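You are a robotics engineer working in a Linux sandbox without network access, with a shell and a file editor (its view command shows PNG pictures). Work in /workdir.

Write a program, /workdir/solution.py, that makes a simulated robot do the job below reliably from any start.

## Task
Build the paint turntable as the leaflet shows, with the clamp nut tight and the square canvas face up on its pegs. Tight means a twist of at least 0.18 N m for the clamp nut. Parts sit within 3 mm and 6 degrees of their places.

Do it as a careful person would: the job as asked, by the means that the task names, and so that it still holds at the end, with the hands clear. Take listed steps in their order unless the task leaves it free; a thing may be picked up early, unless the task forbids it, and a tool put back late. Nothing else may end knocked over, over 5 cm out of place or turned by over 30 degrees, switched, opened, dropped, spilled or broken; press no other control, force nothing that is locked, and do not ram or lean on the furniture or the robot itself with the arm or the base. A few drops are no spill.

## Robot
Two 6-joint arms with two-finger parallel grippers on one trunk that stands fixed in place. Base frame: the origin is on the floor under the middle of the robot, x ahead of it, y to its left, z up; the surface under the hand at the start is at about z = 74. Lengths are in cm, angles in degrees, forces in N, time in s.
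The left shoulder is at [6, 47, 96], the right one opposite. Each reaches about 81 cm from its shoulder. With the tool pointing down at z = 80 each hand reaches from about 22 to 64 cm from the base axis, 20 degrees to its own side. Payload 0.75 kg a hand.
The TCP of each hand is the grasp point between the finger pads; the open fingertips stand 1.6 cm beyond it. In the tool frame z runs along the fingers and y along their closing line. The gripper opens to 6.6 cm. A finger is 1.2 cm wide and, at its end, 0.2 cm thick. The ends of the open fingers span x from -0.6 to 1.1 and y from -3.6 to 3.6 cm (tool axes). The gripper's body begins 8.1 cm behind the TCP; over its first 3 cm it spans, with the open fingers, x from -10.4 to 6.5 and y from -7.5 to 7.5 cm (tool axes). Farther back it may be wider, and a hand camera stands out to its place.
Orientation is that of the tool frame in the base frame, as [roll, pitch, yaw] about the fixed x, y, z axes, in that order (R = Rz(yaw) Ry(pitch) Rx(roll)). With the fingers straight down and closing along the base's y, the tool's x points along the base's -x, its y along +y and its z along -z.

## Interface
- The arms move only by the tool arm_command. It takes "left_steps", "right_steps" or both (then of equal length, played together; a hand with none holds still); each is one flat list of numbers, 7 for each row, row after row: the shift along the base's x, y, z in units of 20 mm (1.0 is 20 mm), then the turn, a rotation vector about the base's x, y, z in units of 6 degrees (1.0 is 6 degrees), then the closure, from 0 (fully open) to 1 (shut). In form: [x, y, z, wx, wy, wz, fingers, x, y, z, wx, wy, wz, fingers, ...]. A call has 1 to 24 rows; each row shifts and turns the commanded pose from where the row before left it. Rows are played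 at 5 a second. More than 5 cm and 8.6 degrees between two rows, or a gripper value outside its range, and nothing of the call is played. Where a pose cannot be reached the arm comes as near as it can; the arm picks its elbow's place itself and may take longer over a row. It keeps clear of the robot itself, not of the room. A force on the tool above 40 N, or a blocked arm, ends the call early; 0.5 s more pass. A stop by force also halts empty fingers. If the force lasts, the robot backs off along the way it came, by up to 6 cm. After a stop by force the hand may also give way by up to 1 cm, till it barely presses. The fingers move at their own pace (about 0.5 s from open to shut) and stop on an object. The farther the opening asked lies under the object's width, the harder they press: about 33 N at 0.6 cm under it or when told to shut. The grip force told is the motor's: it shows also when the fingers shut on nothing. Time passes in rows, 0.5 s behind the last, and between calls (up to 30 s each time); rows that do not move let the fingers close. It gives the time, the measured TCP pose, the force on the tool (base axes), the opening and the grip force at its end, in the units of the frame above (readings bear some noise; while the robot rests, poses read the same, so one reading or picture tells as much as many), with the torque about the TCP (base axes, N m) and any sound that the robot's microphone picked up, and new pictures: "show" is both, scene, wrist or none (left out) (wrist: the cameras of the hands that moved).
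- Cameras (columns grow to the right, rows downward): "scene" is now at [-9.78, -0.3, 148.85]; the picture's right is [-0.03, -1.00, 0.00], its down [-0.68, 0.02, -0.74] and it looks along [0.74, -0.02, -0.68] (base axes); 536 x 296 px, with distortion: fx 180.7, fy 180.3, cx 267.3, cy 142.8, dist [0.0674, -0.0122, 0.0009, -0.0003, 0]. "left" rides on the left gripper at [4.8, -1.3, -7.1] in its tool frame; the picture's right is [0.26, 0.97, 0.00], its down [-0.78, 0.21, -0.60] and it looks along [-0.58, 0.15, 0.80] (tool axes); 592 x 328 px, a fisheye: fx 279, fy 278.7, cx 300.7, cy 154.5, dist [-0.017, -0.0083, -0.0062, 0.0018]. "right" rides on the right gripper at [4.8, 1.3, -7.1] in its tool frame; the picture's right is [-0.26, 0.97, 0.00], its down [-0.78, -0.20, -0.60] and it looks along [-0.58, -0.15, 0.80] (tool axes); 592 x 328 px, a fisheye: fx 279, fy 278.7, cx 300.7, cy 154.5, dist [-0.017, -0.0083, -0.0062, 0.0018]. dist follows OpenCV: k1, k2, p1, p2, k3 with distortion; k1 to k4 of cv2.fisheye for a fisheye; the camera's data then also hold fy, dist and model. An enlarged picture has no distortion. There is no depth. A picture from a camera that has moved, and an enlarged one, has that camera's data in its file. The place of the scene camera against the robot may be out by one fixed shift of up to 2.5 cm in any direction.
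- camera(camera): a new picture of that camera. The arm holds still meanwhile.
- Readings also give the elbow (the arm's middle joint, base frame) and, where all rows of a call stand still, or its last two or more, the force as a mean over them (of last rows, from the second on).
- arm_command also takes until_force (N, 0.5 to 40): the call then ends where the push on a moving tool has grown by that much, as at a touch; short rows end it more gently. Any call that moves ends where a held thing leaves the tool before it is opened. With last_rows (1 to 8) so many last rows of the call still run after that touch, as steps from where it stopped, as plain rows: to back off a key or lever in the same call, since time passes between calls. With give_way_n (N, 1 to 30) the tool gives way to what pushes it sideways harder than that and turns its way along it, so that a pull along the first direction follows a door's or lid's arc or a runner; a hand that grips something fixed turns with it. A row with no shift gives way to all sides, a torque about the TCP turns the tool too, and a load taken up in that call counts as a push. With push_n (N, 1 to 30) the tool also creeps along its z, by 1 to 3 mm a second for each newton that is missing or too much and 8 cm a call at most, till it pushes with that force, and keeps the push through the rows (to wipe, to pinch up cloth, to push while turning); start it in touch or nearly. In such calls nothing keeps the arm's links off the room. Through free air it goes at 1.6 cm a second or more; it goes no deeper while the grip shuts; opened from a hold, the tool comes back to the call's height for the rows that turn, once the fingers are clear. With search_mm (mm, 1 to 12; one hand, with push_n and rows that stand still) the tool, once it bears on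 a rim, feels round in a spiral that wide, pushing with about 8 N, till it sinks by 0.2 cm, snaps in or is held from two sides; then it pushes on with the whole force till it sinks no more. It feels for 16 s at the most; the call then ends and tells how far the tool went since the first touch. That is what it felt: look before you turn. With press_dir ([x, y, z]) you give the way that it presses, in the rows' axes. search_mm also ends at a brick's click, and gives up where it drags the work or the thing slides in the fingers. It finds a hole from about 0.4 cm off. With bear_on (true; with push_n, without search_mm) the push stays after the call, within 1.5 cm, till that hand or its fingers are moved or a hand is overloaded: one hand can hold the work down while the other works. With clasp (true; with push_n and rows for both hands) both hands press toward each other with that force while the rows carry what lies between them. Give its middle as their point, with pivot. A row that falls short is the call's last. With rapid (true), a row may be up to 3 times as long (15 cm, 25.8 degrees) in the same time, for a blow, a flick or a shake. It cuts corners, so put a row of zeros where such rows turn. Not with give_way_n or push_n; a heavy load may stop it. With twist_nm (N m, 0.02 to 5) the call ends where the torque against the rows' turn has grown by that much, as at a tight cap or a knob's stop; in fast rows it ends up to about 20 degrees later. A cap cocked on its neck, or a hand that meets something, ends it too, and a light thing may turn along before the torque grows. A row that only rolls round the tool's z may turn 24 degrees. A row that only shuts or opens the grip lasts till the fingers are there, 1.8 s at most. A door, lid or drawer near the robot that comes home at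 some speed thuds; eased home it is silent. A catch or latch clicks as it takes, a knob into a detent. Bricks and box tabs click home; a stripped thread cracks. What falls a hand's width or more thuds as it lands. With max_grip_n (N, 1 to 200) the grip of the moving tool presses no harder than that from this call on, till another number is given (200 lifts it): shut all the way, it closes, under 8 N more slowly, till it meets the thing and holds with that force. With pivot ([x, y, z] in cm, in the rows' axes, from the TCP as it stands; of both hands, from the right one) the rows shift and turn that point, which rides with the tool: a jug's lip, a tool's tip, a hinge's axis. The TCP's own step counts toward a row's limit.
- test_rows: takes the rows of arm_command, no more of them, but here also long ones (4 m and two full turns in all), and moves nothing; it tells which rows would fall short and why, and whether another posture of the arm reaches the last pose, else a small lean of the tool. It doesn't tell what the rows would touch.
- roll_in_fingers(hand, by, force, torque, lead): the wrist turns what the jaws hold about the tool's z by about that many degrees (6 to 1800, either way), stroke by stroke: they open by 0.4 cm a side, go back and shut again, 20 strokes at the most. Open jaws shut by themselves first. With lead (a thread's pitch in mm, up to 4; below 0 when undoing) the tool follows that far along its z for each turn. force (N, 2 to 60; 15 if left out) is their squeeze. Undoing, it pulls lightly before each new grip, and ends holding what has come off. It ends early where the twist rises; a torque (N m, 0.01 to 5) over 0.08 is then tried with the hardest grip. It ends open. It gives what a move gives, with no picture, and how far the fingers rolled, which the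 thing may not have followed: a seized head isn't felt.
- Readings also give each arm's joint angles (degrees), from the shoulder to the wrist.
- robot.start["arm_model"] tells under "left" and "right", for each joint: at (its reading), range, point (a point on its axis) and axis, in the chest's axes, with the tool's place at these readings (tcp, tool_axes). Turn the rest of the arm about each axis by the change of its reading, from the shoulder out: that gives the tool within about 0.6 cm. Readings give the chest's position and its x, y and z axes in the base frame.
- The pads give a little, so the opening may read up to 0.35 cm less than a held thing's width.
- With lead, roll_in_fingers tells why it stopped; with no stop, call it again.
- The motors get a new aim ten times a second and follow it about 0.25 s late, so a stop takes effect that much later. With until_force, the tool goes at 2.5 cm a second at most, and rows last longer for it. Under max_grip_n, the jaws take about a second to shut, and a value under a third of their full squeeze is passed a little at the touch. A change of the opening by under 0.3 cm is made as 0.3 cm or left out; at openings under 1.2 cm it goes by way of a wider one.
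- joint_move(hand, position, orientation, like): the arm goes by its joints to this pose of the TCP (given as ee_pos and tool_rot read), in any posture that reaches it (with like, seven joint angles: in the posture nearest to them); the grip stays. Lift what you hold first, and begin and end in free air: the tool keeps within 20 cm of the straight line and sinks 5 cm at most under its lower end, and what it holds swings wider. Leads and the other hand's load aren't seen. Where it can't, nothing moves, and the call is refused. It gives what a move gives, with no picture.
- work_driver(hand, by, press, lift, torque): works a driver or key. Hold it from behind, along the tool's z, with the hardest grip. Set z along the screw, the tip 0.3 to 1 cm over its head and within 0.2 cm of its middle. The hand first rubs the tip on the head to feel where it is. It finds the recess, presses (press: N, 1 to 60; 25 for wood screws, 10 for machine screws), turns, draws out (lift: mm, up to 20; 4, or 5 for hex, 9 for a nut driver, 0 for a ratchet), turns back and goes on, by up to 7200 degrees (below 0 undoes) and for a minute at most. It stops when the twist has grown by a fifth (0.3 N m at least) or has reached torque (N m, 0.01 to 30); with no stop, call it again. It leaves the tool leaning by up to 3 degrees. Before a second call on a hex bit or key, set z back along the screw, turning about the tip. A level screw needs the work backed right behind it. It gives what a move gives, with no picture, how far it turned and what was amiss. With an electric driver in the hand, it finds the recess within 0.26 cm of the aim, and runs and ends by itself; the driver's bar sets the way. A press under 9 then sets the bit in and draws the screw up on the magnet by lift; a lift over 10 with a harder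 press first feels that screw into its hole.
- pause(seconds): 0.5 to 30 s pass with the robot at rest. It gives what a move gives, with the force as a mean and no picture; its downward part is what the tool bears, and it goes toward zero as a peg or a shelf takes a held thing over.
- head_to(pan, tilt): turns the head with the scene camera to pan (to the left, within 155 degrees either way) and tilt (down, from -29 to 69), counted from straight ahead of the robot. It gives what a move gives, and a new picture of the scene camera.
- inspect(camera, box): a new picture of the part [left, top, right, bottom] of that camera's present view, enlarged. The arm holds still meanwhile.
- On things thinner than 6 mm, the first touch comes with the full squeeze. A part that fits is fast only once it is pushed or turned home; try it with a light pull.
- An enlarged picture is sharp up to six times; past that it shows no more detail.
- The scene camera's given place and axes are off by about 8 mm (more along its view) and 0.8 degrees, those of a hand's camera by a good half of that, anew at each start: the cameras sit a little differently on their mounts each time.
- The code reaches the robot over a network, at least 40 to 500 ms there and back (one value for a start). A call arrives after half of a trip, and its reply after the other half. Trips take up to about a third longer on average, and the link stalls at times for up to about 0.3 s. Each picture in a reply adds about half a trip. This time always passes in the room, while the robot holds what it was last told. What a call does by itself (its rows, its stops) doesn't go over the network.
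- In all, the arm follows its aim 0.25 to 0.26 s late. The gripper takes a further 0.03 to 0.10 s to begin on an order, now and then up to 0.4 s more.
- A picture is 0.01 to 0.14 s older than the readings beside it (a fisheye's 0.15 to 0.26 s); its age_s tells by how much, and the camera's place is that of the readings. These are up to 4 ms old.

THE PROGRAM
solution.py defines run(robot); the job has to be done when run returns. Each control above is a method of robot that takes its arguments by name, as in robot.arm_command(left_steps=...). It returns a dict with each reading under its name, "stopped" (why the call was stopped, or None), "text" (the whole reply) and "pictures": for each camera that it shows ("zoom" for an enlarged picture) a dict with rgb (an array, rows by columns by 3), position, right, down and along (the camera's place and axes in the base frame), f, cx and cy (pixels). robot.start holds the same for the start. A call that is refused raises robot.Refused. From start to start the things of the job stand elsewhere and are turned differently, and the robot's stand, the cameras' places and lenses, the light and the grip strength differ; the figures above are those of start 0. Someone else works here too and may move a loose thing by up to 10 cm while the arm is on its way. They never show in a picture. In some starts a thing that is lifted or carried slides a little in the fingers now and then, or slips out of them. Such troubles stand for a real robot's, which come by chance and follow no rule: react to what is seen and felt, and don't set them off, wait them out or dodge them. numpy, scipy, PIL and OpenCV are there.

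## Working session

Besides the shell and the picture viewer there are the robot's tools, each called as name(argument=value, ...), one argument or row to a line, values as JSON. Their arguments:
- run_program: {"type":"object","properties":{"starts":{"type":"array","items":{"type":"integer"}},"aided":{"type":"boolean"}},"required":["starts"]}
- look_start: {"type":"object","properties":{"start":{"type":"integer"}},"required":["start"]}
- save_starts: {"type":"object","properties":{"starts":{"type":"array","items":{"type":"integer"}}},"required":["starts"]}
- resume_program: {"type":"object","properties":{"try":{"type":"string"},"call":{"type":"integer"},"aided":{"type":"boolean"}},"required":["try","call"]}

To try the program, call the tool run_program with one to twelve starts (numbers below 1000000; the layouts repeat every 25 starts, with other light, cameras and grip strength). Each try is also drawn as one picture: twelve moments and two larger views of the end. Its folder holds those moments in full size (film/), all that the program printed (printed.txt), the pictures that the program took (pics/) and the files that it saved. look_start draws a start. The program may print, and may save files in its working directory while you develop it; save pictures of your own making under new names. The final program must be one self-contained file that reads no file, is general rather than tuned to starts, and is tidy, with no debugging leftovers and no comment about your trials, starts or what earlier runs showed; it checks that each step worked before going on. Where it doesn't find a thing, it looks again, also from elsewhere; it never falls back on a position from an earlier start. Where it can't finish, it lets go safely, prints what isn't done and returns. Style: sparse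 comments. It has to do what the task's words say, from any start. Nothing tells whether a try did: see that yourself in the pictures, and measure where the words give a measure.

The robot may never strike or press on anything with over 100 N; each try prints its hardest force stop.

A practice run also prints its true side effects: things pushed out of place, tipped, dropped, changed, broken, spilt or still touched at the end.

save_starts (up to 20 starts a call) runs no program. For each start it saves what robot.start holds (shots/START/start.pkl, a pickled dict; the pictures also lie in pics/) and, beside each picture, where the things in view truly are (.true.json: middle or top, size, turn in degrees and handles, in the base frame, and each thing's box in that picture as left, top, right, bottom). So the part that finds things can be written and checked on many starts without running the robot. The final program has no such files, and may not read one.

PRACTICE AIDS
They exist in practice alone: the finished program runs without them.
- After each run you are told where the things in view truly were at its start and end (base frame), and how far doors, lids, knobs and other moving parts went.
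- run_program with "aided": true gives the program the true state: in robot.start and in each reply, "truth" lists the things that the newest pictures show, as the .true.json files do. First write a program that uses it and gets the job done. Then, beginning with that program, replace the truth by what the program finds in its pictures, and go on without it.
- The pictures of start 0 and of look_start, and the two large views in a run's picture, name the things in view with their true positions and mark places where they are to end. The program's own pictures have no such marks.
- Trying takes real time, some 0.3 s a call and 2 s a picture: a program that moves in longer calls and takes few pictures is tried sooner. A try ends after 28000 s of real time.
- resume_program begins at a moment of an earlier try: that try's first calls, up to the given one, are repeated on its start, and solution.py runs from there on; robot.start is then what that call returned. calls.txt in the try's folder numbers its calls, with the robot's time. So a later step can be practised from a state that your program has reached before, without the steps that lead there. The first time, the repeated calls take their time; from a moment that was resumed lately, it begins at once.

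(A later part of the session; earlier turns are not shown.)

```bash
cd /workdir && cat src/e_arm.py src/f_hand.py
```

```text
# ---------------------------------------------------------------- the arms

UPPER, FOREARM, HAND = np.array([5.955, 0, 30.0]), 30.0, 19.98
JOINT_LOW, JOINT_HIGH = np.array([[-170, -100, 15, -168, -100, -168], [170, 68, 170, 168, 120, 168]]) * DEG
STIFFNESS = np.array([67, 410, 350, 120, 57, 16]) * 100.0
OPENING = 6.6
FINE = (1, 1, 0.3, 3, 3, 3)


def about_y(a):
    return np.array([[np.cos(a), 0, np.sin(a)], [0, 1, 0], [-np.sin(a), 0, np.cos(a)]])


def about_z(a):
    return np.array([[np.cos(a), -np.sin(a), 0], [np.sin(a), np.cos(a), 0], [0, 0, 1]])


def forward(shoulder, q):
    upper = about_z(q[0]) @ about_y(q[1])
    fore = upper @ about_y(q[2])
    tool = fore @ about_z(q[3]) @ about_y(q[4]) @ about_z(q[5])
    return pose(shoulder + upper @ UPPER + fore[:, 2] * FOREARM + tool[:, 2] * HAND, tool)


def inverse(shoulder, T):
    wrist = T[:3, 3] - T[:3, 2] * HAND - shoulder
    upper, kink = np.linalg.norm(UPPER), np.arctan2(UPPER[0], UPPER[2])
    bend = np.arccos(np.clip((wrist @ wrist - upper ** 2 - FOREARM ** 2) / (2 * upper * FOREARM), -1, 1))
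    lift = (np.arctan2(np.hypot(*wrist[:2]), wrist[2]) - kink
            - np.arctan2(FOREARM * np.sin(bend), upper + FOREARM * np.cos(bend)))
    M = (about_z(heading(wrist)) @ about_y(lift + bend + kink)).T @ T[:3, :3]
    roll, pitch, twist = np.arctan2(M[1, 2], M[0, 2]), np.arccos(np.clip(M[2, 2], -1, 1)), np.arctan2(M[2, 1], -M[2, 0])
    return np.array([heading(wrist), lift, bend + kink, roll, pitch, twist])


def jacobian(shoulder, q, point=(0, 0, 0)):
    """How a point of the tool shifts and how the tool turns with each joint."""
    now = forward(shoulder, q) @ pose(point)
    return np.array([offset(forward(shoulder, q + d) @ pose(point), now) for d in np.eye(6) * 1e-5]).T * 1e5


def elbow(shoulder, q):
    return shoulder + about_z(q[0]) @ about_y(q[1]) @ UPPER


def between(A, B, step=3.0, turn_step=6 * DEG):
    """Poses along the straight way from A to B, without A."""
    way = offset(B, A)
    n = int(max(np.linalg.norm(way[:3]) / step, np.linalg.norm(way[3:]) / turn_step)) + 1
    return [nudged(A, way * k / n) for k in range(1, n + 1)]


class Friction:
    """Learns by how much each joint's command has to lead it: by its sag, and by its friction band either way."""

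    SCATTER = np.array([0.06, 0.12, 0.18, 0.22, 0.18, 0.22]) * DEG

    def __init__(self):
        self.state = np.array([[0, -0.4, -0.2, 0, 0, 0], [0.16, 0.75, 0.25, 0.12, 0.15, 0.12]]).T * DEG
        self.cov = np.array([np.diag([0.4, band]) for band in (0.04, 0.15, 0.07, 0.03, 0.03, 0.03)]) ** 2 * DEG ** 2

    def lead(self, way):
        return self.state[:, 0] + self.state[:, 1] * way

    def loosen(self, travel):
        self.cov[:, 0, 0] += ((0.02 * DEG + 0.012 * travel) * np.array([0.4, 1.5, 1, 1, 1, 1])) ** 2
        self.cov[:, 1, 1] += ((0.003 * DEG + 0.004 * travel) * np.array([0.1, 1.5, 0.4, 0.1, 0.1, 0.1])) ** 2

    def learn(self, way, short):
        """`short` tells how far each joint fell short of its goal."""
        went = np.where(way != 0, way, -np.sign(short) * (np.abs(short) > self.SCATTER))
        for j in np.flatnonzero(went):
            row = np.array([1, went[j]])
            gain = self.cov[j] @ row / (row @ self.cov[j] @ row + self.SCATTER[j] ** 2)
            self.state[j] += gain * (short[j] + self.state[j, 1] * (way[j] - went[j]))
            self.cov[j] -= np.outer(gain, row @ self.cov[j])
        self.state[:, 1] = np.clip(self.state[:, 1], 0.08 * DEG, 1.5 * DEG)


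class Arm:
    """One arm, moved in true poses: `zero` holds what its joint readings lack of the truth."""

    def __init__(self, robot, name):
        self.robot, self.name, self.side = robot, name, 1 if name == "left" else -1
        self.shoulder = np.array([6.0, 47 * self.side, robot.start["chest position"][2]])
        self.zero, self.friction = np.zeros(6), Friction()
        self.closure, self.squeeze = 0.0, 200
        self.take(robot.start)
        self.aim = self.led(self.read, 0)
        if np.linalg.norm(offset(self.told, pose(R=tool_axes(0, 0)))[3:]) < 2.5 * DEG:
            self.aim[:3, :3] = tool_axes(0, 0)

    def take(self, reply):
        """Blends the rounded readings into one set of joint angles."""
        told = {key[len(self.name) + 1:]: value for key, value in reply.items() if key.startswith(self.name + "_")}
        self.told = pose(told["ee_pos"], Rotation.from_euler("xyz", told["tool_rot"], degrees=True).as_matrix())
        q = np.delete(told["joint angles"], 2) * DEG * np.where([1, 0, 0, 1, 0, 1], -self.side, 1)
        weight = np.repeat([1 / 0.012, 1 / (0.05 * DEG)], 3)
        J = jacobian(self.shoulder, q) * weight[:, None]
        miss = offset(self.told, forward(self.shoulder, q)) * weight
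        self.read = q + np.linalg.solve(J.T @ J + np.eye(6) / (0.03 * DEG) ** 2, J.T @ miss)
        self.gap, self.grip_force, self.reply = told["finger_gap"], told["gripper_force"], reply

    @property
    def T(self):
        return forward(self.shoulder, self.read + self.zero)

    def joints(self, T):
        return inverse(self.shoulder, T) - self.zero

    def strain(self, q):
        """0 for an easy posture, over 1 for one that is out of reach."""
        room = np.minimum(q - JOINT_LOW, JOINT_HIGH - q).min() / DEG
        return max(max(55 - q[2] / DEG, 0) ** 2 / 24 ** 2, (20 - room) / 15, (35 - q[4] / DEG) / 21)

    def led(self, q, way):
        """The commanded pose that brings the joints to q when they come the given way."""
        return forward(self.shoulder, q + self.friction.lead(way))

    def play(self, aims, **options):
        """Sends the commanded pose through `aims`."""
        poses = [self.aim]
        for aim in aims:
            poses += between(poses[-1], aim, 4.8, 8.4 * DEG)
        rows = [np.r_[offset(b, a) / ([2] * 3 + [6 * DEG] * 3), self.closure] for a, b in zip(poses, poses[1:])]
        for k in range(0, len(rows), 24):
            steps = [float(v) for v in np.concatenate(rows[k:k + 24])]
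            self.take(self.robot.arm_command(**{self.name + "_steps": steps}, max_grip_n=self.squeeze, **options))
            if self.reply["stopped"]:
                self.aim = self.led(self.read, 0)
                self.friction.loosen(60 * DEG)
                raise Trouble(f"the {self.name} arm was stopped: {self.reply['stopped']}")
        self.aim = poses[-1]

    def follow(self, path, free=True):
        """Moves through joint angles, leading each joint by its friction, and eases off at the end."""
        start, aims, way = self.read, [], np.zeros(6)
        for q, last in zip(path, [start] + path):
            way = np.where(np.abs(q - last) > 0.02 * DEG, np.sign(q - last), way)
            aims.append(self.led(q, way))
        self.play(aims + aims[-1:] * 2 + [self.led(path[-1], 0)])
        if free:
            self.friction.loosen(np.abs(path[-1] - start).max())
            self.friction.learn(way, path[-1] - self.read)

    def go(self, *stops, step=3.0, free=True):
        poses = [self.T]
        for T in stops:
            poses += between(poses[-1], T, step)
        path = [self.joints(T) for T in poses[1:]]
        if (np.array(path) < JOINT_LOW + 3 * DEG).any() or (np.array(path) > JOINT_HIGH).any():
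            raise Trouble(f"the {self.name} arm cannot reach that far")
        self.follow(path, free)

    def error(self, T, point, weight):
        return offset(T @ pose(point), self.T @ pose(point)) * weight

    def inch(self, T, point=(0, 0, 0), weight=FINE, free=True):
        """A small move with those joints that gain more than their stick-slip spoils."""
        J = jacobian(self.shoulder, self.read + self.zero, point) * np.array(weight)[:, None]
        error, options = self.error(T, point, weight), []
        for used in itertools.product((0, 1), repeat=6):
            K = J * used
            step = np.linalg.solve(K.T @ K + 1e-2 * np.eye(6), K.T @ error)
            options.append((((K @ step - error) ** 2).sum() + (K ** 2).sum() * (0.07 * DEG) ** 2, step))
        self.follow([self.read + min(options, key=lambda item: item[0])[1]], free)

    def lean_on(self, T, force, point):
        """Moves a point of the tool toward its place in T while it exerts a force, and stays under load."""
        J = jacobian(self.shoulder, self.read + self.zero, point)
        step = np.linalg.solve(J, self.error(T, point, 1)) + J[:3].T @ force / STIFFNESS
        self.play([self.led(self.read + step, np.clip(step / (0.15 * DEG), -1, 1))] * 3)

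    def settle(self, T, within=0.06, point=(0, 0, 0), weight=FINE, tries=7, free=True):
        for _ in range(tries):
            miss = np.linalg.norm(self.error(T, point, weight))
            if miss < within:
                return True
            self.go(T, free=free) if miss > 0.5 else self.inch(T, point, weight, free)
        return False

    def fingers(self, gap, squeeze=200):
        self.closure, self.squeeze = float(np.clip(1 - gap / OPENING, 0, 1)), squeeze
        self.play([self.aim] * 3)

    def rest(self, seconds=0.5):
        self.take(self.robot.pause(seconds=seconds))


def filled(a, b, step):
    """Points all over the faces of a box."""
    axes = [np.linspace(lo, hi, int(np.ceil((hi - lo) / step)) + 1) for lo, hi in zip(a, b)]
    points = np.array(list(itertools.product(*axes)))
    return points[(np.isclose(points, a) | np.isclose(points, b)).any(1)]


HAND_BOXES = [((-3.2, -7.5, -11.1), (2.4, 7.5, -8.1)), ((-10.5, -2.3, -13.5), (-6, 2.3, -8.1)),
              ((3.2, -2.8, -9.5), (6.5, 2.8, -6.3)), ((-6, -2.5, -16), (3, 2.5, -11.1))]
HAND_POINTS = np.vstack([filled(a, b, 1.9) for a, b in HAND_BOXES])
HAND_MODEL = Solid([Block(a, b) for a, b in HAND_BOXES] + [Round(-24, -16, 4), Block((-3, -6, -8), (2.2, 6, -1))])


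class Hand(Arm):
    """An arm with its camera and its load."""

    def __init__(self, robot, name):
        super().__init__(robot, name)
        self.mount, self.held = np.eye(4), None
        self.lens = View(robot.start["pictures"][name])
        self.lens.T = inv(self.told) @ self.lens.T

    def snap(self, box=None):
        """A picture with the camera's pose in the tool's frame."""
        if box is None:
            view = View(self.robot.camera(camera=self.name)["pictures"][self.name])
        else:
            view = View(self.robot.inspect(camera=self.name, box=[int(v) for v in box])["pictures"]["zoom"])
        view.T = self.mount @ inv(self.told) @ view.T
        return view

    def look(self, around=None):
        """A picture, enlarged round given points if any. The fingers are blanked out, except in its copy `whole`."""
        box = None
        if around is not None:
            uv = self.lens.pixels(apply(inv(self.T @ self.mount), around))
            half = np.clip(np.ptp(uv, axis=0).max() / 2 + 15, 60, self.lens.height / 2)
            middle = np.clip((uv.min(0) + uv.max(0)) / 2, half, np.array([self.lens.width, self.lens.height]) - half)
            box = np.r_[middle - half, middle + half]
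        view = self.snap(box)
        mask = np.zeros_like(view.blind)
        for corners in finger_corners(self.gap, -1) + finger_corners(self.gap, 1):
            points = apply(inv(view.T), np.vstack([np.linspace(a, b, 12) for a, b in itertools.combinations(corners, 2)]))
            uv = view.project(points[points[:, 2] > 0.3]).clip(-4000, 4000)
            cv2.fillConvexPoly(mask, cv2.convexHull(np.rint(uv).astype(np.int32)), 1)
        view.T = self.T @ view.T
        view.whole = copy.copy(view)
        view.maps, view.blind = {}, view.blind | cv2.dilate(mask, np.ones((int(view.f[0] / 130) * 2 + 1,) * 2, np.uint8))
        return view

    def find_mount(self):
        """Finds where the camera truly sits by the fingers in its pictures."""
        views, left = [], (self.lens.width - self.lens.height) // 2
        for gap in (2.6, 4.6, OPENING):
            self.fingers(gap)
            self.rest()
            views.append(self.snap([left, 0, left + self.lens.height, self.lens.height]))
            views[-1].body = Fingers(self.gap)
        starts = search(views[1], views[1].body, [np.eye(4)], lattice(0.12, 1, 0.8, 1), 3, 6)
        fit = max((Fit(views, None, T, [0.4] * 3 + [0.008] * 3, (8, 4), prior=np.eye(4)) for T in starts), key=lambda f: f.score)
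        self.mount = inv(fit.T) @ self.mount
        return fit.score

    def shape(self, gap, tips=0.0):
        """Points on the gripper, each with the room it needs."""
        parts = [(HAND_POINTS, 0.6), (np.outer([-17, -20, -22], EZ), 4.0)]
        for blade, root in (finger_corners(gap, -1), finger_corners(gap, 1)):
            points = np.vstack([np.linspace(blade[a], blade[b], 12) for a, b in ((0, 4), (1, 5), (2, 7), (3, 6))])
            parts += [(points, tips + 0.08 * (1.7 - points[:, 2])), (root, 0.4)]
        return np.vstack([np.c_[points, np.broadcast_to(room, len(points))] for points, room in parts])

    def load(self):
        """The held part, or nothing, as bodies in the room."""
        return [(self.held.kind.solid, self.T @ self.held.T)] if self.held else []

    def finger_bodies(self):
        return [(Solid([Hull(corners) for side in (-1, 1) for corners in finger_corners(self.gap, side)]), self.T)]

    def gripping(self, width):
        return width - 0.5 < self.gap < width + 0.3
```

```bash
cd /workdir && cat src/g_bench.py
```

```text
# ---------------------------------------------------------------- the workplace

def clearance(points, bodies):
    """For each set of points (x, y, z, room needed), how much more room than needed the bodies leave it."""
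    flat_points = points.reshape(-1, 4)
    least = np.full(len(flat_points), 4.0)
    columns = np.ascontiguousarray(flat_points.T)
    for solid, T in bodies:
        corners = apply(T, solid.bounds.corners)
        near = np.ones(len(least), bool)
        for k in range(3):
            near &= (columns[k] + columns[3] > corners[:, k].min() - 3) & (columns[k] - columns[3] < corners[:, k].max() + 3)
        if near.any():
            least[near] = np.minimum(least[near], solid.distance(apply(inv(T), flat_points[near, :3])) - flat_points[near, 3])
    return least.reshape(points.shape[:-1]).min(-1)


class Bench:
    """Knows where everything stands, and moves the hands clear of it."""

    def __init__(self, robot):
        self.robot = robot
        self.hands = self.left, self.right = Hand(robot, "left"), Hand(robot, "right")
        self.ground, self.leaflet, self.head, self.wide = None, None, np.eye(4), None
        self.things, self.on_base, self.on_rotor = [], [], []
        self.rotor = pose(EZ * HUB_SEAT)

    @property
    def base(self):
        return self.ground.base

    def furniture(self):
        room = [(PLATFORM_MODEL, pose()), (TABLE_MODEL, pose())]
        if self.ground:
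            board = self.ground.board
            room += [(BOARD_MODEL, board), (SIDE_WALL_MODEL, board), (LEAFLET_MODEL, self.leaflet)]
            room += [(HOLDER_MODEL, board @ pose([-12.4, 20.6 + 4.7 * k, 0])) for k in range(4)]
        return room

    def fixed_parts(self):
        return BASE.members + [(thing.kind.solid, thing.T) for thing in self.on_base]

    def turning_parts(self):
        return [(thing.kind.solid, thing.T) for thing in self.on_rotor] + [(SQUARE_MODEL, pose())] * (len(self.on_rotor) == 1)

    def rotor_bodies(self, by=0.0):
        return [(solid, self.base @ self.rotor @ spin(by) @ T) for solid, T in self.turning_parts()]

    def standing(self):
        return self.furniture() + [(solid, self.base @ T) for solid, T in self.fixed_parts()]

    def lying(self, without=None):
        return [(thing.kind.solid, thing.T) for thing in self.things if thing is not without]

    def bodies(self, without=None):
        """All that a hand may run into."""
        return self.standing() + self.lying(without) + self.rotor_bodies() if self.ground else self.furniture()

    def other(self, hand):
        return self.right if hand is self.left else self.left

    def room(self, hand, joints, shape, *groups):
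        """For each group of bodies, the spare room round a hand and its forearm in each posture."""
        sets = []
        for q in joints:
            T = forward(hand.shoulder, q + hand.zero)
            forearm = np.linspace(apply(T, -HAND * EZ), elbow(hand.shoulder, q + hand.zero), 8)
            sets.append(np.vstack([np.c_[apply(T, shape[:, :3]), shape[:, 3]], np.c_[forearm, np.full(8, 4.0)]]))
        return [clearance(np.array(sets), bodies) for bodies in groups]

    def raised(self, hand, T, z):
        """Joint angles for T lifted to height z and drawn in as far as the reach demands."""
        T = shifted(T, EZ * max(z - T[2, 3], 0))
        wrist = apply(T, -HAND * EZ) - hand.shoulder
        spare = np.sqrt(max(58.8 ** 2 - wrist[2] ** 2, 100)) - np.hypot(*wrist[:2])
        return hand.joints(shifted(T, flat(heading(wrist)) * min(spare, 0)))

    def line(self, hand, a, b):
        way = offset(forward(hand.shoulder, b), forward(hand.shoulder, a))
        n = int(max(np.linalg.norm(way[:3]) / 3.2, np.linalg.norm(way[3:]) / (7 * DEG), np.abs(b - a).max() / (7 * DEG))) + 1
        return list(np.linspace(a, b, n + 1)[1:])

    def travel(self, hand, T, without=None):
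        """Moves a hand to T by the lowest way that is clear."""
        goal, shape, other = hand.joints(T), hand.shape(hand.gap), self.other(hand)
        if hand.strain(goal) > 1:
            raise Trouble(f"the {hand.name} hand cannot get there")
        if hand.held:
            cloud = apply(hand.held.T, hand.held.kind.cloud)
            shape = np.vstack([shape, np.c_[cloud, np.zeros(len(cloud))]])
        bodies = self.bodies(without) + [(HAND_MODEL, other.T)] + other.load()
        start, best = hand.T, None
        for rise in (None, 0, 3, 6, 10, 15, 21):
            stops = [] if rise is None else [self.raised(hand, S, max(start[2, 3], T[2, 3]) + rise) for S in (start, T)]
            stops = [hand.read] + stops + [goal]
            path = [q for a, b in zip(stops, stops[1:]) if np.abs(b - a).max() > 1e-6 for q in self.line(hand, a, b) + [b]]
            checked = [hand.read] + [q for a, b in zip([hand.read] + path, path) for q in ((a + b) / 2, b)]
            spare, = self.room(hand, checked, shape, bodies)
            places = np.array([forward(hand.shoulder, q)[:3, 3] for q in checked])
            needed = np.min([spare[k] + 0.2 * np.linalg.norm(places - places[k], axis=1) for k in (0, -1)], axis=0)
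            lack = (np.minimum(needed, 1.6) - spare).max()
            if (np.array(checked) < JOINT_LOW).any() or (np.array(checked) > JOINT_HIGH).any():
                continue
            if best is None or lack < best[0] - 0.1:
                best = lack, path, spare.min() - min(spare[0], spare[-1], 0.3)
            if lack < 0.25:
                break
        if best is None or best[2] < -0.25:
            raise Trouble(f"no clear way for the {hand.name} hand")
        if best[1]:
            hand.follow(best[1][:-1])

    def park(self, *hands):
        for hand in hands or self.hands:
            T = pose([27, hand.side * 46, 112], tool_axes(-hand.side * 8 * DEG, 0))
            if np.linalg.norm(offset(hand.T, T)[:3]) > 5:
                self.travel(hand, T)

    def overview(self, points=None):
        """A picture from the head, enlarged round given points if any."""
        if points is None:
            view = View(self.robot.camera(camera="scene")["pictures"]["scene"])
        else:
            uv = self.wide.pixels(apply(inv(self.head), points))
            box = np.r_[uv.min(0).clip(0), np.minimum(uv.max(0), [self.wide.width, self.wide.height])]
            view = View(self.robot.inspect(camera="scene", box=[int(v) for v in box])["pictures"]["zoom"])
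        view.T = self.head @ view.T
        return view

    def find_station(self):
        """Finds base, board, rack and leaflet from the head."""
        for hand in self.hands:
            hand.follow(self.line(hand, hand.read, self.raised(hand, hand.T, 108)))
        self.park()
        for pan, tilt in ((0, 46), (-12, 52), (12, 40)):
            self.wide = View(self.robot.head_to(pan=pan, tilt=tilt)["pictures"]["scene"])
            guess = bluest_square(self.wide)
            view = self.overview(apply(guess, Block((-20, -47, 0), (20, 47, 6)).corners))
            starts = search(view, STATION, [guess @ spin(a * DEG) for a in range(-8, 9, 2)], lattice(0.4, 3, 3, 2.1), 2, 4)
            fit = max((Fit([view], STATION, T, [2, 2, 2, 0.03, 0.03, 0.03], (6, 3, 3)) for T in starts), key=lambda f: f.score)
            if fit.score > 0.55:
                break
        else:
            raise Trouble("the base was not found")
        self.ground = Ground(level(fit.T, BOARD))
        self.head = self.base @ inv(fit.T)
        view = self.overview()
        starts = search(view, LEAFLET_MODEL, [self.base @ pose([26, 0, TABLE - BOARD]) @ spin(a * DEG) for a in range(-24, 25, 3)],
                        lattice(1, 8, 22, 0), 1, 3)
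        self.leaflet = max((Fit([view], LEAFLET_MODEL, T, [2, 2, 0.01, 0.001, 0.001, 0.1], (4, 3)) for T in starts),
                           key=lambda f: f.score).T
        self.things = [Thing(WALL, self.base @ T) for T in RACKED_WALLS] + [Thing(CANVAS, self.base @ RACKED_CANVAS)]

    def find_mount(self, hand):
        """Shows the fingers to their camera before a bright background."""
        for place, yaw in (((-4, 30), 0), ((0, 22), 35), ((-8, 36), -20)):
            T = pose([*apply(self.base, [place[0], place[1] * hand.side, 0])[:2], 100], tool_axes(-hand.side * yaw * DEG, 0))
            self.travel(hand, forward(hand.shoulder, self.raised(hand, T, 100) + hand.zero))
            hand.mount = np.eye(4)
            if hand.find_mount() > 0.55:
                return
        raise Trouble(f"the {hand.name} hand's camera does not find the fingers")

    def sight_station(self, hand):
        """The station's pose in the tool's frame, looked for within all that the arm may be off."""
        view = hand.look()
        eye = pose(view.T[:3, 3])
        poses = [eye @ pose(R=turn(w)) @ inv(eye) @ self.base for w in lattice(3.5 * DEG, *[7.1 * DEG] * 3)[::2]]
        for halves in ((2, 2, 1), (6, 6, 3)):
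            starts = search(view, COARSE_STATION, poses, lattice(1.0, *halves), 6, 5)
            fit = max((Fit([view], COARSE_STATION, T, [2, 2, 2, 0.1, 0.1, 0.1], (14, 6)) for T in starts), key=lambda f: f.score)
            fit = Fit([view], STATION, fit.T, [2, 2, 2, 0.1, 0.1, 0.1], (5, 3))
            if fit.score > 0.55 and fit.count > 500:
                return inv(hand.T) @ fit.T
        return None

    def calibrate(self):
        """Finds what each joint's reading lacks, and the station's true place, from several views of it."""
        sightings = []
        for hand in self.hands:
            self.find_mount(hand)
            for back, aside, height, swivel, lean in ((20, 0, 100, 0, 5), (12, 10, 98, -45, 0), (12, -8, 98, 40, 20),
                                                      (32, 6, 100, -10, 25), (22, -16, 101, 35, 0)):
                way = heading(self.base[:3, 3] - hand.shoulder)
                place = self.base[:3, 3] - flat(way) * back - flat(way + np.pi / 2) * aside * hand.side
                T = pose([*place[:2], height], tool_axes(way - hand.side * swivel * DEG, lean * DEG))
                self.travel(hand, forward(hand.shoulder, self.raised(hand, T, height) + hand.zero))
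                seen = self.sight_station(hand)
                if seen is not None:
                    sightings.append((hand, hand.read, seen))
                    self.adjust(sightings)
            if sum(sighting[0] is hand for sighting in sightings) < 3:
                raise Trouble(f"the {hand.name} hand's camera does not find the base")
            self.park(hand)

    def adjust(self, sightings):
        def misses(x):
            board = pose([x[0], x[1], BOARD], turn(EZ * x[2]))
            zeros = dict(zip(self.hands, x[3:].reshape(2, 6)))
            errors = [offset(forward(hand.shoulder, q + zeros[hand]) @ seen, board) / np.repeat([0.15, 0.25 * DEG], 3)
                      for hand, q, seen in sightings]
            return np.r_[np.concatenate(errors), x[3:] / (np.tile([1.5, 1.5, 1.5, 3, 3, 5], 2) * DEG), (x[:3] - start[:3]) / [3, 3, 0.03]]

        start = np.r_[self.base[:2, 3], heading(self.base[:3, 0]), self.left.zero, self.right.zero]
        x = least_squares(misses, start, loss="soft_l1", f_scale=2, x_scale="jac").x
        self.left.zero, self.right.zero = x[3:].reshape(2, 6)
        move = pose([x[0], x[1], BOARD], turn(EZ * x[2])) @ inv(self.base)
        self.ground, self.leaflet, self.head = Ground(move @ self.base), move @ self.leaflet, move @ self.head
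        for thing in self.things:
            thing.T = move @ thing.T
```

```bash
cd /workdir && cat src/h_handle.py src/i_build.py
```

```text
# ---------------------------------------------------------------- taking and setting down

def retreat(tool):
    """The way by which a hand comes and goes, so that its camera keeps the part in view."""
    return unit(EZ - 2 * tool[:3, 2])


class Handler(Bench):
    """Finds loose parts, takes them and sets them down."""

    def blinds(self):
        """What may hide a loose part from a camera."""
        return Group([(PLATFORM_MODEL, pose()), (LEAFLET_MODEL, self.leaflet)]
                     + [(solid, self.base @ T) for solid, T in self.fixed_parts()[1:]]
                     + self.rotor_bodies()
                     + [(thing.kind.solid, thing.T) for thing in self.things if thing.kind not in LOOSE])

    def wanted(self, kind):
        return kind.count - sum(thing.kind is kind for thing in self.on_base + self.on_rotor)

    def survey(self):
        """Finds the loose parts from the head."""
        self.park()
        found = []
        for x, y in itertools.product((-10, 12), (12, 42)):
            centre, halves = apply(self.ground.board, [x, y, 0]), np.array([14, 19])
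            view = self.overview(centre + Block(np.r_[-halves, -1], np.r_[halves, 3]).corners)
            plan = Plan(view, centre, halves, self.ground, self.blinds())
            found += [thing for kind in LOOSE if self.wanted(kind) for thing in plan.find(kind, 3 + kind.count)]
        self.things = [thing for thing in self.things if thing.kind not in LOOSE] + sort_out(found, self.wanted)

    def spot(self, view, thing, scope):
        """Looks for a part within `scope` of where it was, and notes where it is."""
        kind = thing.kind
        halves = np.full(2, scope + kind.radius + 2.5)
        plan = Plan(view, thing.middle, halves, self.ground, self.blinds(), 0.08 if scope < 4 and not kind.long else 0.12)
        found = [other for other in plan.find(kind, 4) if np.linalg.norm(other.middle - thing.middle) < scope and other.score > 0.25
                 and all(np.linalg.norm(other.middle - known.middle) > 1.5 for known in self.things if known is not thing)]
        self.last_view = view
        if found:
            best = max(found, key=lambda other: other.score - 0.03 * np.linalg.norm(other.middle - thing.middle))
            thing.T, thing.score = kind.nearest(best.T, thing.T), best.score
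        return bool(found)

    def ways(self, hand, kind, T, opening, grasps=None, without=None, by=0.0):
        """For each grasp the cost and the tool pose of the best way to apply it to a part at T, the turntable turned `by`."""
        tools = [T @ S @ G for G in grasps or kind.grasps for S in kind.turns]
        cost = np.array([1.5 * (1 + tool[2, 2]) if tool[2, 2] < 0.1 else np.inf for tool in tools])
        for i in np.flatnonzero(np.isfinite(cost)):
            q = hand.joints(tools[i])
            cost[i] += 3 * hand.strain(q) + 0.1 * abs(q[5]) if hand.strain(q) <= 1 else np.inf
        shape, standing = hand.shape(min(kind.width + opening, OPENING)), self.standing()
        floors = [body for body in standing if body[0] in (TABLE_MODEL, BOARD_MODEL, PLATE_MODEL)]
        built = [body for body in standing if body[0] not in (TABLE_MODEL, BOARD_MODEL, PLATE_MODEL)]
        built += self.rotor_bodies(by) + [(kind.solid, T)]
        for up, back in ((0, 0), (0, 2.5), (4.5, 0), (0, 6), (2.2, 0)):
            rows = cost.reshape(-1, len(kind.turns))
            rows[rows > rows.min(1, keepdims=True) + (2.5 if up or back else 1e3)] = np.inf
            some = np.flatnonzero(np.isfinite(cost))
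            if not len(some):
                break
            postures = [hand.joints(shifted(tools[i], up * EZ + back * retreat(tools[i]))) for i in some]
            low, spare, free = self.room(hand, postures, shape, floors if not up + back else [], built, self.lying(without))
            cost[some] += 6 * ramp(low, 0.04, -0.12) + 0.5 * ramp(spare, 0.7, 0) + 2.5 * ramp(free, 1.1, 0.1) ** 2
            cost[some[(np.minimum(spare, low) < -0.12) | (free < 0.1) | (np.array([hand.strain(q) for q in postures]) > 1)]] = np.inf
        rows = cost.reshape(-1, len(kind.turns))
        return rows.min(1), [tools[i * len(kind.turns) + k] for i, k in enumerate(rows.argmin(1))]

    def pick(self, hand, thing, G):
        """Takes a part with grasp G. Returns False if the part turns out not to be where it was thought to be."""
        kind = thing.kind
        for distance, scope in ((7.0, 3.0), (2.5, 1.2)):
            options = [(*self.ways(hand, kind, thing.T, opening, [G], thing), opening) for opening in (1.2, 2.0)]
            cost, (tool,), opening = min(options, key=lambda option: option[0][0] - 0.3 * option[2])
            if np.isinf(cost[0]):
                return False
            hand.closure = 1 - min(kind.width + opening, OPENING) / OPENING
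            self.travel(hand, shifted(tool, retreat(tool) * distance))
            before, wide = thing.T, hand.look() if scope > 2 or kind.long else None
            near = wide if kind.long else hand.look(thing.middle + lattice(1, 1, 1, 0) * (scope + kind.radius + 1))
            if not (self.spot(near, thing, scope) or self.spot(wide or hand.look(), thing, 13)):
                raise Trouble(f"the {kind.name} is not where it was")
            if np.linalg.norm(thing.T[:3, 3] - before[:3, 3]) > scope or angle_between(thing.T[:3, 2], before[:3, 2]) > 25 * DEG:
                return False
            for other in self.things:
                if scope > 2 and other is not thing and other.kind in LOOSE and np.linalg.norm(other.middle - thing.middle) < 12:
                    self.spot(wide, other, 1.5)
        tool = thing.T @ inv(before) @ tool
        hand.go(tool, step=1.2)
        hand.settle(tool, 0.15, weight=(1, 1, 1.5, 1, 1, 1), tries=5)
        hand.fingers(0)
        if not hand.gripping(kind.width):
            hand.fingers(kind.width + opening)
            hand.go(shifted(hand.T, retreat(tool) * 6), step=1.5)
            raise Trouble(f"the fingers missed the {kind.name}")
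        self.things.remove(thing)
        hand.held = Thing(kind, inv(G))
        hand.go(shifted(hand.T, EZ * 4.5), step=1.5)
        self.check_load(hand, [self.load_view(hand)])
        return True

    def let_go(self, hand, opening=0.9):
        kind, hand.held = hand.held.kind, None
        hand.fingers(kind.width + opening)
        hand.go(shifted(hand.T, retreat(hand.T) * 4.5), step=1.5, free=False)

    def put_down(self, hand, goal, tool):
        """Sets the held part down on the ground."""
        kind = hand.held.kind
        self.travel(hand, shifted(self.aimed(hand, goal, tool), 3 * EZ))
        self.check_load(hand, [self.load_view(hand)])
        tool = self.aimed(hand, goal)
        hand.go(shifted(tool, 0.25 * EZ), step=1.2)
        hand.settle(shifted(tool, 0.03 * EZ), 0.1, weight=(0.3, 0.3, 1, 1.5, 1.5, 0.5), tries=4, free=False)
        self.things.append(Thing(kind, self.ground.dropped(kind, hand.T @ hand.held.T)))
        self.let_go(hand)

    def load_view(self, hand):
        return hand.look(None if hand.held.kind.long else apply(hand.T @ hand.held.T, hand.held.kind.solid.bounds.corners * 1.3))

    def check_load(self, hand, views, screen=()):
        """Measures how the held part sits in the fingers."""
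        kind, T, views = hand.held.kind, hand.T @ hand.held.T, [view.whole for view in views]
        if not hand.gripping(kind.width):
            hand.held = None
            raise Trouble(f"the {kind.name} slipped out of the fingers")
        screen = Group(hand.finger_bodies() + list(screen))
        body = Squashed(kind.solid, min((hand.gap + 0.18) / kind.width, 1)) if kind is WASHER else kind.solid
        pad = hand.T @ pose([0.2, 0, 1.1])
        starts = [pad @ pose(R=turn(EY * a * DEG)) @ inv(pad) @ T for a in (-16, -8, 0, 8, 16)]
        starts = [T] + search(views[0], body, starts, lattice(0.1, 0.7, 0, 0.7) @ pad[:3, :3].T, int(views[0].f[0] / 150) + 1, 3, screen)
        sigma = play(pad, T, [0.4, 0.04, 0.4, 0.025, 0.2, 0.025])
        fit = max((Fit(views, body, S, sigma, (int(views[0].f[0] / 70) + 4, 4), T, screen) for S in starts), key=lambda f: f.score)
        hand.held = Thing(kind, inv(hand.T) @ fit.T, fit.score)
        self.last_view = views[-1]
        return fit.score

    def check_base(self, hand, views, scope=0.3):
        """Measures the base's pose as this hand finds it."""
        body = Group(self.fixed_parts())
        screen = Group(hand.load() + self.rotor_bodies())
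        starts = [self.base] + search(views[0], body, [self.base], lattice(0.15, *[scope] * 3), 3, 2, screen)
        sigma = [0.4, 0.4, 0.4, 0.015, 0.015, 0.015]
        fit = max((Fit(views[:1], body, T, sigma, (8, 4), self.base, screen) for T in starts), key=lambda f: f.score)
        if fit.score > 0.4:
            self.ground.base = Fit(views, body, fit.T, sigma, (8, 4), self.base, screen).T if len(views) > 1 else fit.T
        return fit.score

    def check_rotor(self, hand, views, scope):
        """Measures the turntable's pose, which may have turned by `scope`."""
        body, T = Group(self.turning_parts()), self.base @ pose(EZ * HUB_SEAT) @ spin(heading(self.rotor[:3, 0]))
        screen = Group(hand.load() + [(HAND_MODEL, self.other(hand).T)])
        turned = [T @ spin(a) for a in lattice(3 * DEG, scope)[:, 0]]
        starts = [T] + search(views[0], body, turned, lattice(0.1, 0.11, 0.11, 0.11), int(views[0].f[0] / 200) + 1, 3, screen)
        sigma = play(T, T, [0.06, 0.06, 0.04, 0.008, 0.008, 0.5])
        reaches = (int(views[-1].f[0] / 100) + 4, 4)
        fit = max((Fit(views, body, S, sigma, reaches, T, screen) for S in starts), key=lambda f: f.score)
        if fit.score > 0.3:
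            self.rotor = inv(self.base) @ fit.T
        self.last_view = views[-1]
        return fit.score

    def aimed(self, hand, goal, tool=None):
        """The tool pose near `tool` that brings the held part to goal."""
        return hand.held.kind.nearest(goal, (hand.T if tool is None else tool) @ hand.held.T) @ inv(hand.held.T)


    def vantage(self, hand, point, across, bodies, distances=(17, 21, 26)):
        """The best tool pose from which this hand's camera sees a point at right angles to the direction `across`."""
        camera, options = hand.mount @ hand.lens.T, []
        ray = camera[:3, :3] @ unit([0, -0.25, 1])
        for yaw, lean, distance in itertools.product(range(-100, 101, 10), (20, 32, 44, 56), distances):
            R = tool_axes(yaw * DEG, lean * DEG)
            eye = point - R @ ray * distance
            T = pose(eye - R @ camera[:3, 3], R)
            strain = hand.strain(hand.joints(T))
            if strain < 0.8:
                options.append((strain + 3 * abs(flat(heading(R @ ray)) @ across) + 0.03 * distance + 0.01 * abs(lean - 44), T, eye))
        shape, seen = hand.shape(OPENING), point + lattice(1.5, 1.5, 1.5, 0) + 0.2 * EZ
        for _, T, eye in sorted(options, key=lambda option: option[0]):
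            if self.room(hand, [hand.joints(T)], shape, bodies)[0][0] > 1.5:
                return T
        return None

    def lower(self, hand, tool, entry, patience=3):
        """Eases the held part down to its seat, which it may first touch `entry` above it. Returns the height left."""
        point = hand.held.T[:3, 3]
        tool = shifted(tool, -0.06 * flat(heading(tool[:3, 3] - hand.shoulder)))
        stuck, waited, lowest = 0, 0, np.inf
        while True:
            miss = hand.error(tool, point, 1)
            height = -miss[2]
            if height > entry + 0.05 and np.hypot(*miss[:2]) > 0.1 and waited < 6:
                waited += 1
                hand.inch(shifted(tool, EZ * max(height - 0.1, entry + 0.3)), point)
                continue
            stuck, lowest = (0, height) if height < lowest - 0.08 else (stuck + 1, lowest)
            if height < 0.1 or stuck >= patience + 3 * (height > entry + 0.15):
                return height
            step = (0.22 if height > entry - 0.6 else 0.4) + 0.05 * stuck
            hand.inch(shifted(tool, EZ * max(height - step, -0.15)), point, (1, 1, 1, 3, 3, 3), free=height > entry + 0.15)

    def press(self, hand, R, tip, goal, most):
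        """Bears straight down with a point of the tool till it sinks no more. Returns its height over the point `goal`."""
        force, aside, stuck, lowest = 0.0, np.zeros(3), 0, np.inf
        while stuck < 2:
            height = apply(hand.T, tip)[2] - goal[2]
            if height < -0.5:
                break
            target = goal + EZ * max(height - 0.35, -0.4)
            hand.lean_on(pose(target + aside - R @ tip, R), -EZ * force, tip)
            short = target - apply(hand.T, tip)
            stuck, lowest = (stuck + (force >= most), lowest) if height > lowest - 0.1 else (0, height)
            force, aside = np.clip(force - 11 * short[2], 0, most), np.clip(aside + 0.6 * short * [1, 1, 0], -0.6, 0.6)
        height = apply(hand.T, tip)[2] - goal[2]
        hand.lean_on(hand.T, -EZ * force / 3, tip)
        return height

# ---------------------------------------------------------------- building

Leg = collections.namedtuple("Leg", "thing hand G tool seat by T")


def first(option):
    return option[0]


class Builder(Handler):

    def stages(self, thing):
        """Free places where a part may be set down for another grip."""
        kind, found = thing.kind, []
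        spots = [apply(self.base, [x, y, 0]) for x, y in ((-10.5, 5.5), (-11, -1), (-5.5, 10.5), (-7.5, 7.5), (-8, 2), (2, 11))]
        spots += [apply(self.ground.board, [x, y, 0]) for x, y in ((-6, 20), (-5, 29), (-4, 38), (4, 24), (4, 34))]
        tilts = [] if kind is PEG else [np.eye(3)]
        if thing.T[2, 2] < 0.7 or kind is PEG:
            tilts += [turn(EZ * a * DEG) @ kind.rests[-1 if kind is PEG else 1] for a in range(0, 360, 60)]
        if kind.long:
            tilts = [turn(EZ * a * DEG) for a in (0, 45, 90, 135)]
        bodies = [body for body in self.bodies(thing) if body[0] not in (TABLE_MODEL, BOARD_MODEL, PLATE_MODEL)]
        for R in tilts:
            fitting = []
            for spot in spots:
                T = self.ground.dropped(kind, pose(spot - R @ kind.middle, R))
                cloud = apply(T, kind.cloud)
                if np.ptp(self.ground.height(cloud * 1.0)) == 0 and clearance(np.c_[cloud, np.full(len(cloud), 1.2)][None], bodies)[0] > 0:
                    fitting.append(T)
            found += fitting if len(tilts) == 1 else fitting[:2] + fitting[2:][-2:]
        return found

    def route(self, kind, goals):
        """The first leg of the cheapest way to bring a part of this kind to any goal (a seat, and a turn of the turntable)."""
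        known = {}

        def costs(node, hand, thing):
            if (id(node), hand) not in known:
                seat, by, T = node
                known[id(node), hand] = self.ways(hand, kind, T, 0.6 if seat else 1.2, None, thing, by)
            return known[id(node), hand]

        def legs(a, b, thing):
            for hand in self.hands:
                if np.isfinite(costs(a, hand, thing)[0]).any():
                    put, tools = costs(b, hand, thing)
                    total = costs(a, hand, thing)[0] + (1.5 * put + 0.8 * (b[1] != 0) if b[0] else put + 1.5)
                    yield total.min(), Leg(thing, hand, kind.grasps[total.argmin()], tools[total.argmin()], *b)

        ends = [(seat, by, self.place_of(seat, by)) for seat, by in goals]
        starts = [(thing, (None, 0.0, thing.T)) for thing in self.things if thing.kind is kind]
        best = min([option for thing, start in starts for end in ends for option in legs(start, end, thing)] + [(np.inf, None)], key=first)
        if best[0] < 4.5 or not starts:
            return best[1]
        thing, start = min(starts, key=lambda item: min(costs(item[1], hand, item[0])[0].min() for hand in self.hands))
        waiting = [(None, 0.0, T) for T in self.stages(thing)]
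        reached, (cost, leg, node) = {}, (0.0, None, start)
        while cost + 1.5 < best[0]:
            for other in waiting:
                for more, step in legs(node, other, thing):
                    if cost + more < reached.get(id(other), (np.inf,))[0]:
                        reached[id(other)] = cost + more, leg or step, other
            if not reached:
                break
            cost, leg, node = reached.pop(id(min(reached.values(), key=first)[2]))
            waiting = [other for other in waiting if other is not node]
            best = min([best] + [(cost + more, leg) for end in ends for more, _ in legs(node, end, thing)], key=first)
        print('route', best[0], len(known))
        return best[1]

    def fetch(self, seats, turns=()):
        """Takes a part so that it can be put in one of the seats, turning the turntable or changing the grip on the way."""
        kind = seats[0].kind
        for _ in range(8):
            leg = self.route(kind, [(seat, 0.0) for seat in seats] + list(turns))
            if leg is None:
                raise Trouble(f"the {kind.name} is out of reach")
            print('leg', leg.hand.name, np.degrees(angle_between(leg.tool[:3,2],-EZ)), leg.G[:3,3], bool(leg.seat), np.degrees(leg.by), leg.T[:3,3])
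            if leg.by:
                self.turn_to(heading(self.rotor[:3, 0]) + leg.by, 8 * DEG)
                turns = ()
                continue
            self.park(self.other(leg.hand))
            try:
                if self.pick(leg.hand, leg.thing, leg.G):
                    if leg.seat:
                        return leg
                    self.put_down(leg.hand, leg.T, leg.tool)
            except Trouble as e:
                print(e)
                self.survey()
        raise Trouble(f"the {kind.name} cannot be taken")

    def place_of(self, seat, by=0.0):
        return self.base @ self.rotor @ spin(by) @ seat.T if seat.turning else self.base @ seat.T

    def measure(self, hand, seat):
        """Measures the held part and its seat in the same pictures."""
        kind, T = hand.held.kind, hand.T @ hand.held.T
        mouth = apply(self.place_of(seat), EZ * seat.catch)
        part = lattice(1.8, 1.8, 1.8, 0) + kind.middle if kind.long else kind.solid.bounds.corners * 1.2
        wide, near = hand.look(), hand.look(np.vstack([apply(T, part), mouth + lattice(1.5, 1.5, 1.5, 0)]))
        self.check_load(hand, [wide, near] if kind.long else [near], self.rotor_bodies())
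        self.check_base(hand, [wide] if seat.turning else [wide, near])
        if seat.turning:
            self.check_rotor(hand, [near] if len(self.on_rotor) == 1 else [wide, near], 10 * DEG)
        self.last_view = near

    def insert(self, hand, seat, tool):
        """Sets the held part into its seat, lifting it and aiming anew whenever it lands on the rim."""
        tool = self.aimed(hand, self.place_of(seat), tool)
        self.travel(hand, shifted(tool, EZ * (seat.entry + 1.4)))
        self.measure(hand, seat)
        tool = self.aimed(hand, self.place_of(seat), tool)
        if seat.entry > seat.catch:
            hand.settle(shifted(tool, EZ * (seat.entry + 0.5)), 0.14, hand.held.T[:3, 3])
            self.lower(hand, shifted(tool, EZ * (seat.catch + 0.45)), seat.entry - seat.catch - 0.45)
        for attempt in range(12):
            if attempt or seat.entry == seat.catch:
                hand.settle(shifted(tool, EZ * (seat.catch + 0.45)), 0.12, hand.held.T[:3, 3])
            self.measure(hand, seat)
            self.note('hover', hand, seat)
            tool = self.aimed(hand, self.place_of(seat), tool)
            self.lower(hand, shifted(tool, flat(2.4 * attempt) * 0.035 * np.sqrt(attempt) * (attempt > 1)), seat.catch)
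            self.measure(hand, seat)
            self.note('low', hand, seat)
            tool = self.aimed(hand, self.place_of(seat), tool)
            height = -hand.error(tool, hand.held.T[:3, 3], 1)[2]
            if height < seat.safe:
                return height
        raise Trouble(f"the {seat.kind.name} does not go in")

    def note(self, *what):
        pass

    def shoves(self, hand, by):
        """Ways for shut fingers to push an arm round by an angle: cost, and tool poses from behind the arm to its end."""
        way, shape = np.sign(by), hand.shape(0.0)
        bare = shape * [1, 1, 1, 0]
        still = self.standing() + self.lying()
        arms = [heading(self.base[:3, :3] @ self.rotor[:3, :3] @ thing.T[:3, 0]) + side
                for thing in self.on_rotor if thing.kind.long for side in (0, np.pi)]
        for arm, lean, swivel in itertools.product(arms, (0, 12, 24, 36), (0, -25, 25)):
            R = tool_axes(heading(self.base[:3, 3] - hand.shoulder) + swivel * DEG, lean * DEG)

            def tool(angle):
                return pose(apply(self.base, 5.0 * EZ) + 7.7 * flat(angle) - R @ FINGERTIP, R)

            ends = [hand.joints(tool(arm + by - way * a * DEG)) for a in range(42, 5, -2)]
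            if max(hand.strain(ends[0]), hand.strain(ends[-1])) > 1:
                continue
            touching = self.room(hand, ends, bare, self.rotor_bodies(by))[0] < 0
            lag = (43 - 2 * touching.argmax()) * DEG
            turned = np.linspace(-way * 12 * DEG, by, int(abs(by) / (10 * DEG)) + 3)
            tools = [tool(arm + a - way * lag) for a in turned]
            joints = [hand.joints(T) for T in tools]
            strain = max(hand.strain(q) for q in joints + [hand.joints(shifted(tools[k], 6 * EZ)) for k in (0, -1)])
            if touching[0] or not touching.any() or strain > 1:
                continue
            ahead = [self.room(hand, [q], shape, self.rotor_bodies(a + way * 12 * DEG))[0] for q, a in zip(joints, turned)]
            spare = min(self.room(hand, joints, shape, still)[0].min(), np.min(ahead))
            if spare > 0.2:
                yield 3 * strain + lean / 40 + 2 * ramp(spare, 1.0, 0.2) + 2 * lag, tools

    def sight_rotor(self, hand, scope):
        views = [hand.look()]
        self.check_base(hand, views)
        return self.check_rotor(hand, views, scope)

    def turn_to(self, angle, within, period=2 * np.pi):
        """Pushes the turntable round till its yellow arm points the given way."""
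        for _ in range(9):
            by = wrap(angle - heading(self.rotor[:3, 0]), period)
            if abs(by) < within:
                return
            by = np.clip(by, -100 * DEG, 100 * DEG)
            options = [(*shove, hand) for hand in self.hands for shove in self.shoves(hand, by)]
            if not options:
                raise Trouble("no hand can push the turntable round")
            cost, tools, hand = min(options, key=lambda option: option[0])
            print('shove', np.degrees(by), hand.name, cost, len(options))
            self.park(self.other(hand))
            hand.closure = 1.0
            self.travel(hand, shifted(tools[0], 6 * EZ))
            hand.go(*tools, step=1.2, free=False)
            hand.go(nudged(tools[-1], 0.7 * offset(tools[-2], tools[-1])), shifted(tools[-2], 7 * EZ), step=1.5, free=False)
            self.rotor = self.rotor @ spin(by)
            hand.fingers(OPENING)
            self.sight_rotor(hand, 44 * DEG)
        raise Trouble("the turntable does not stay where it is turned")
```

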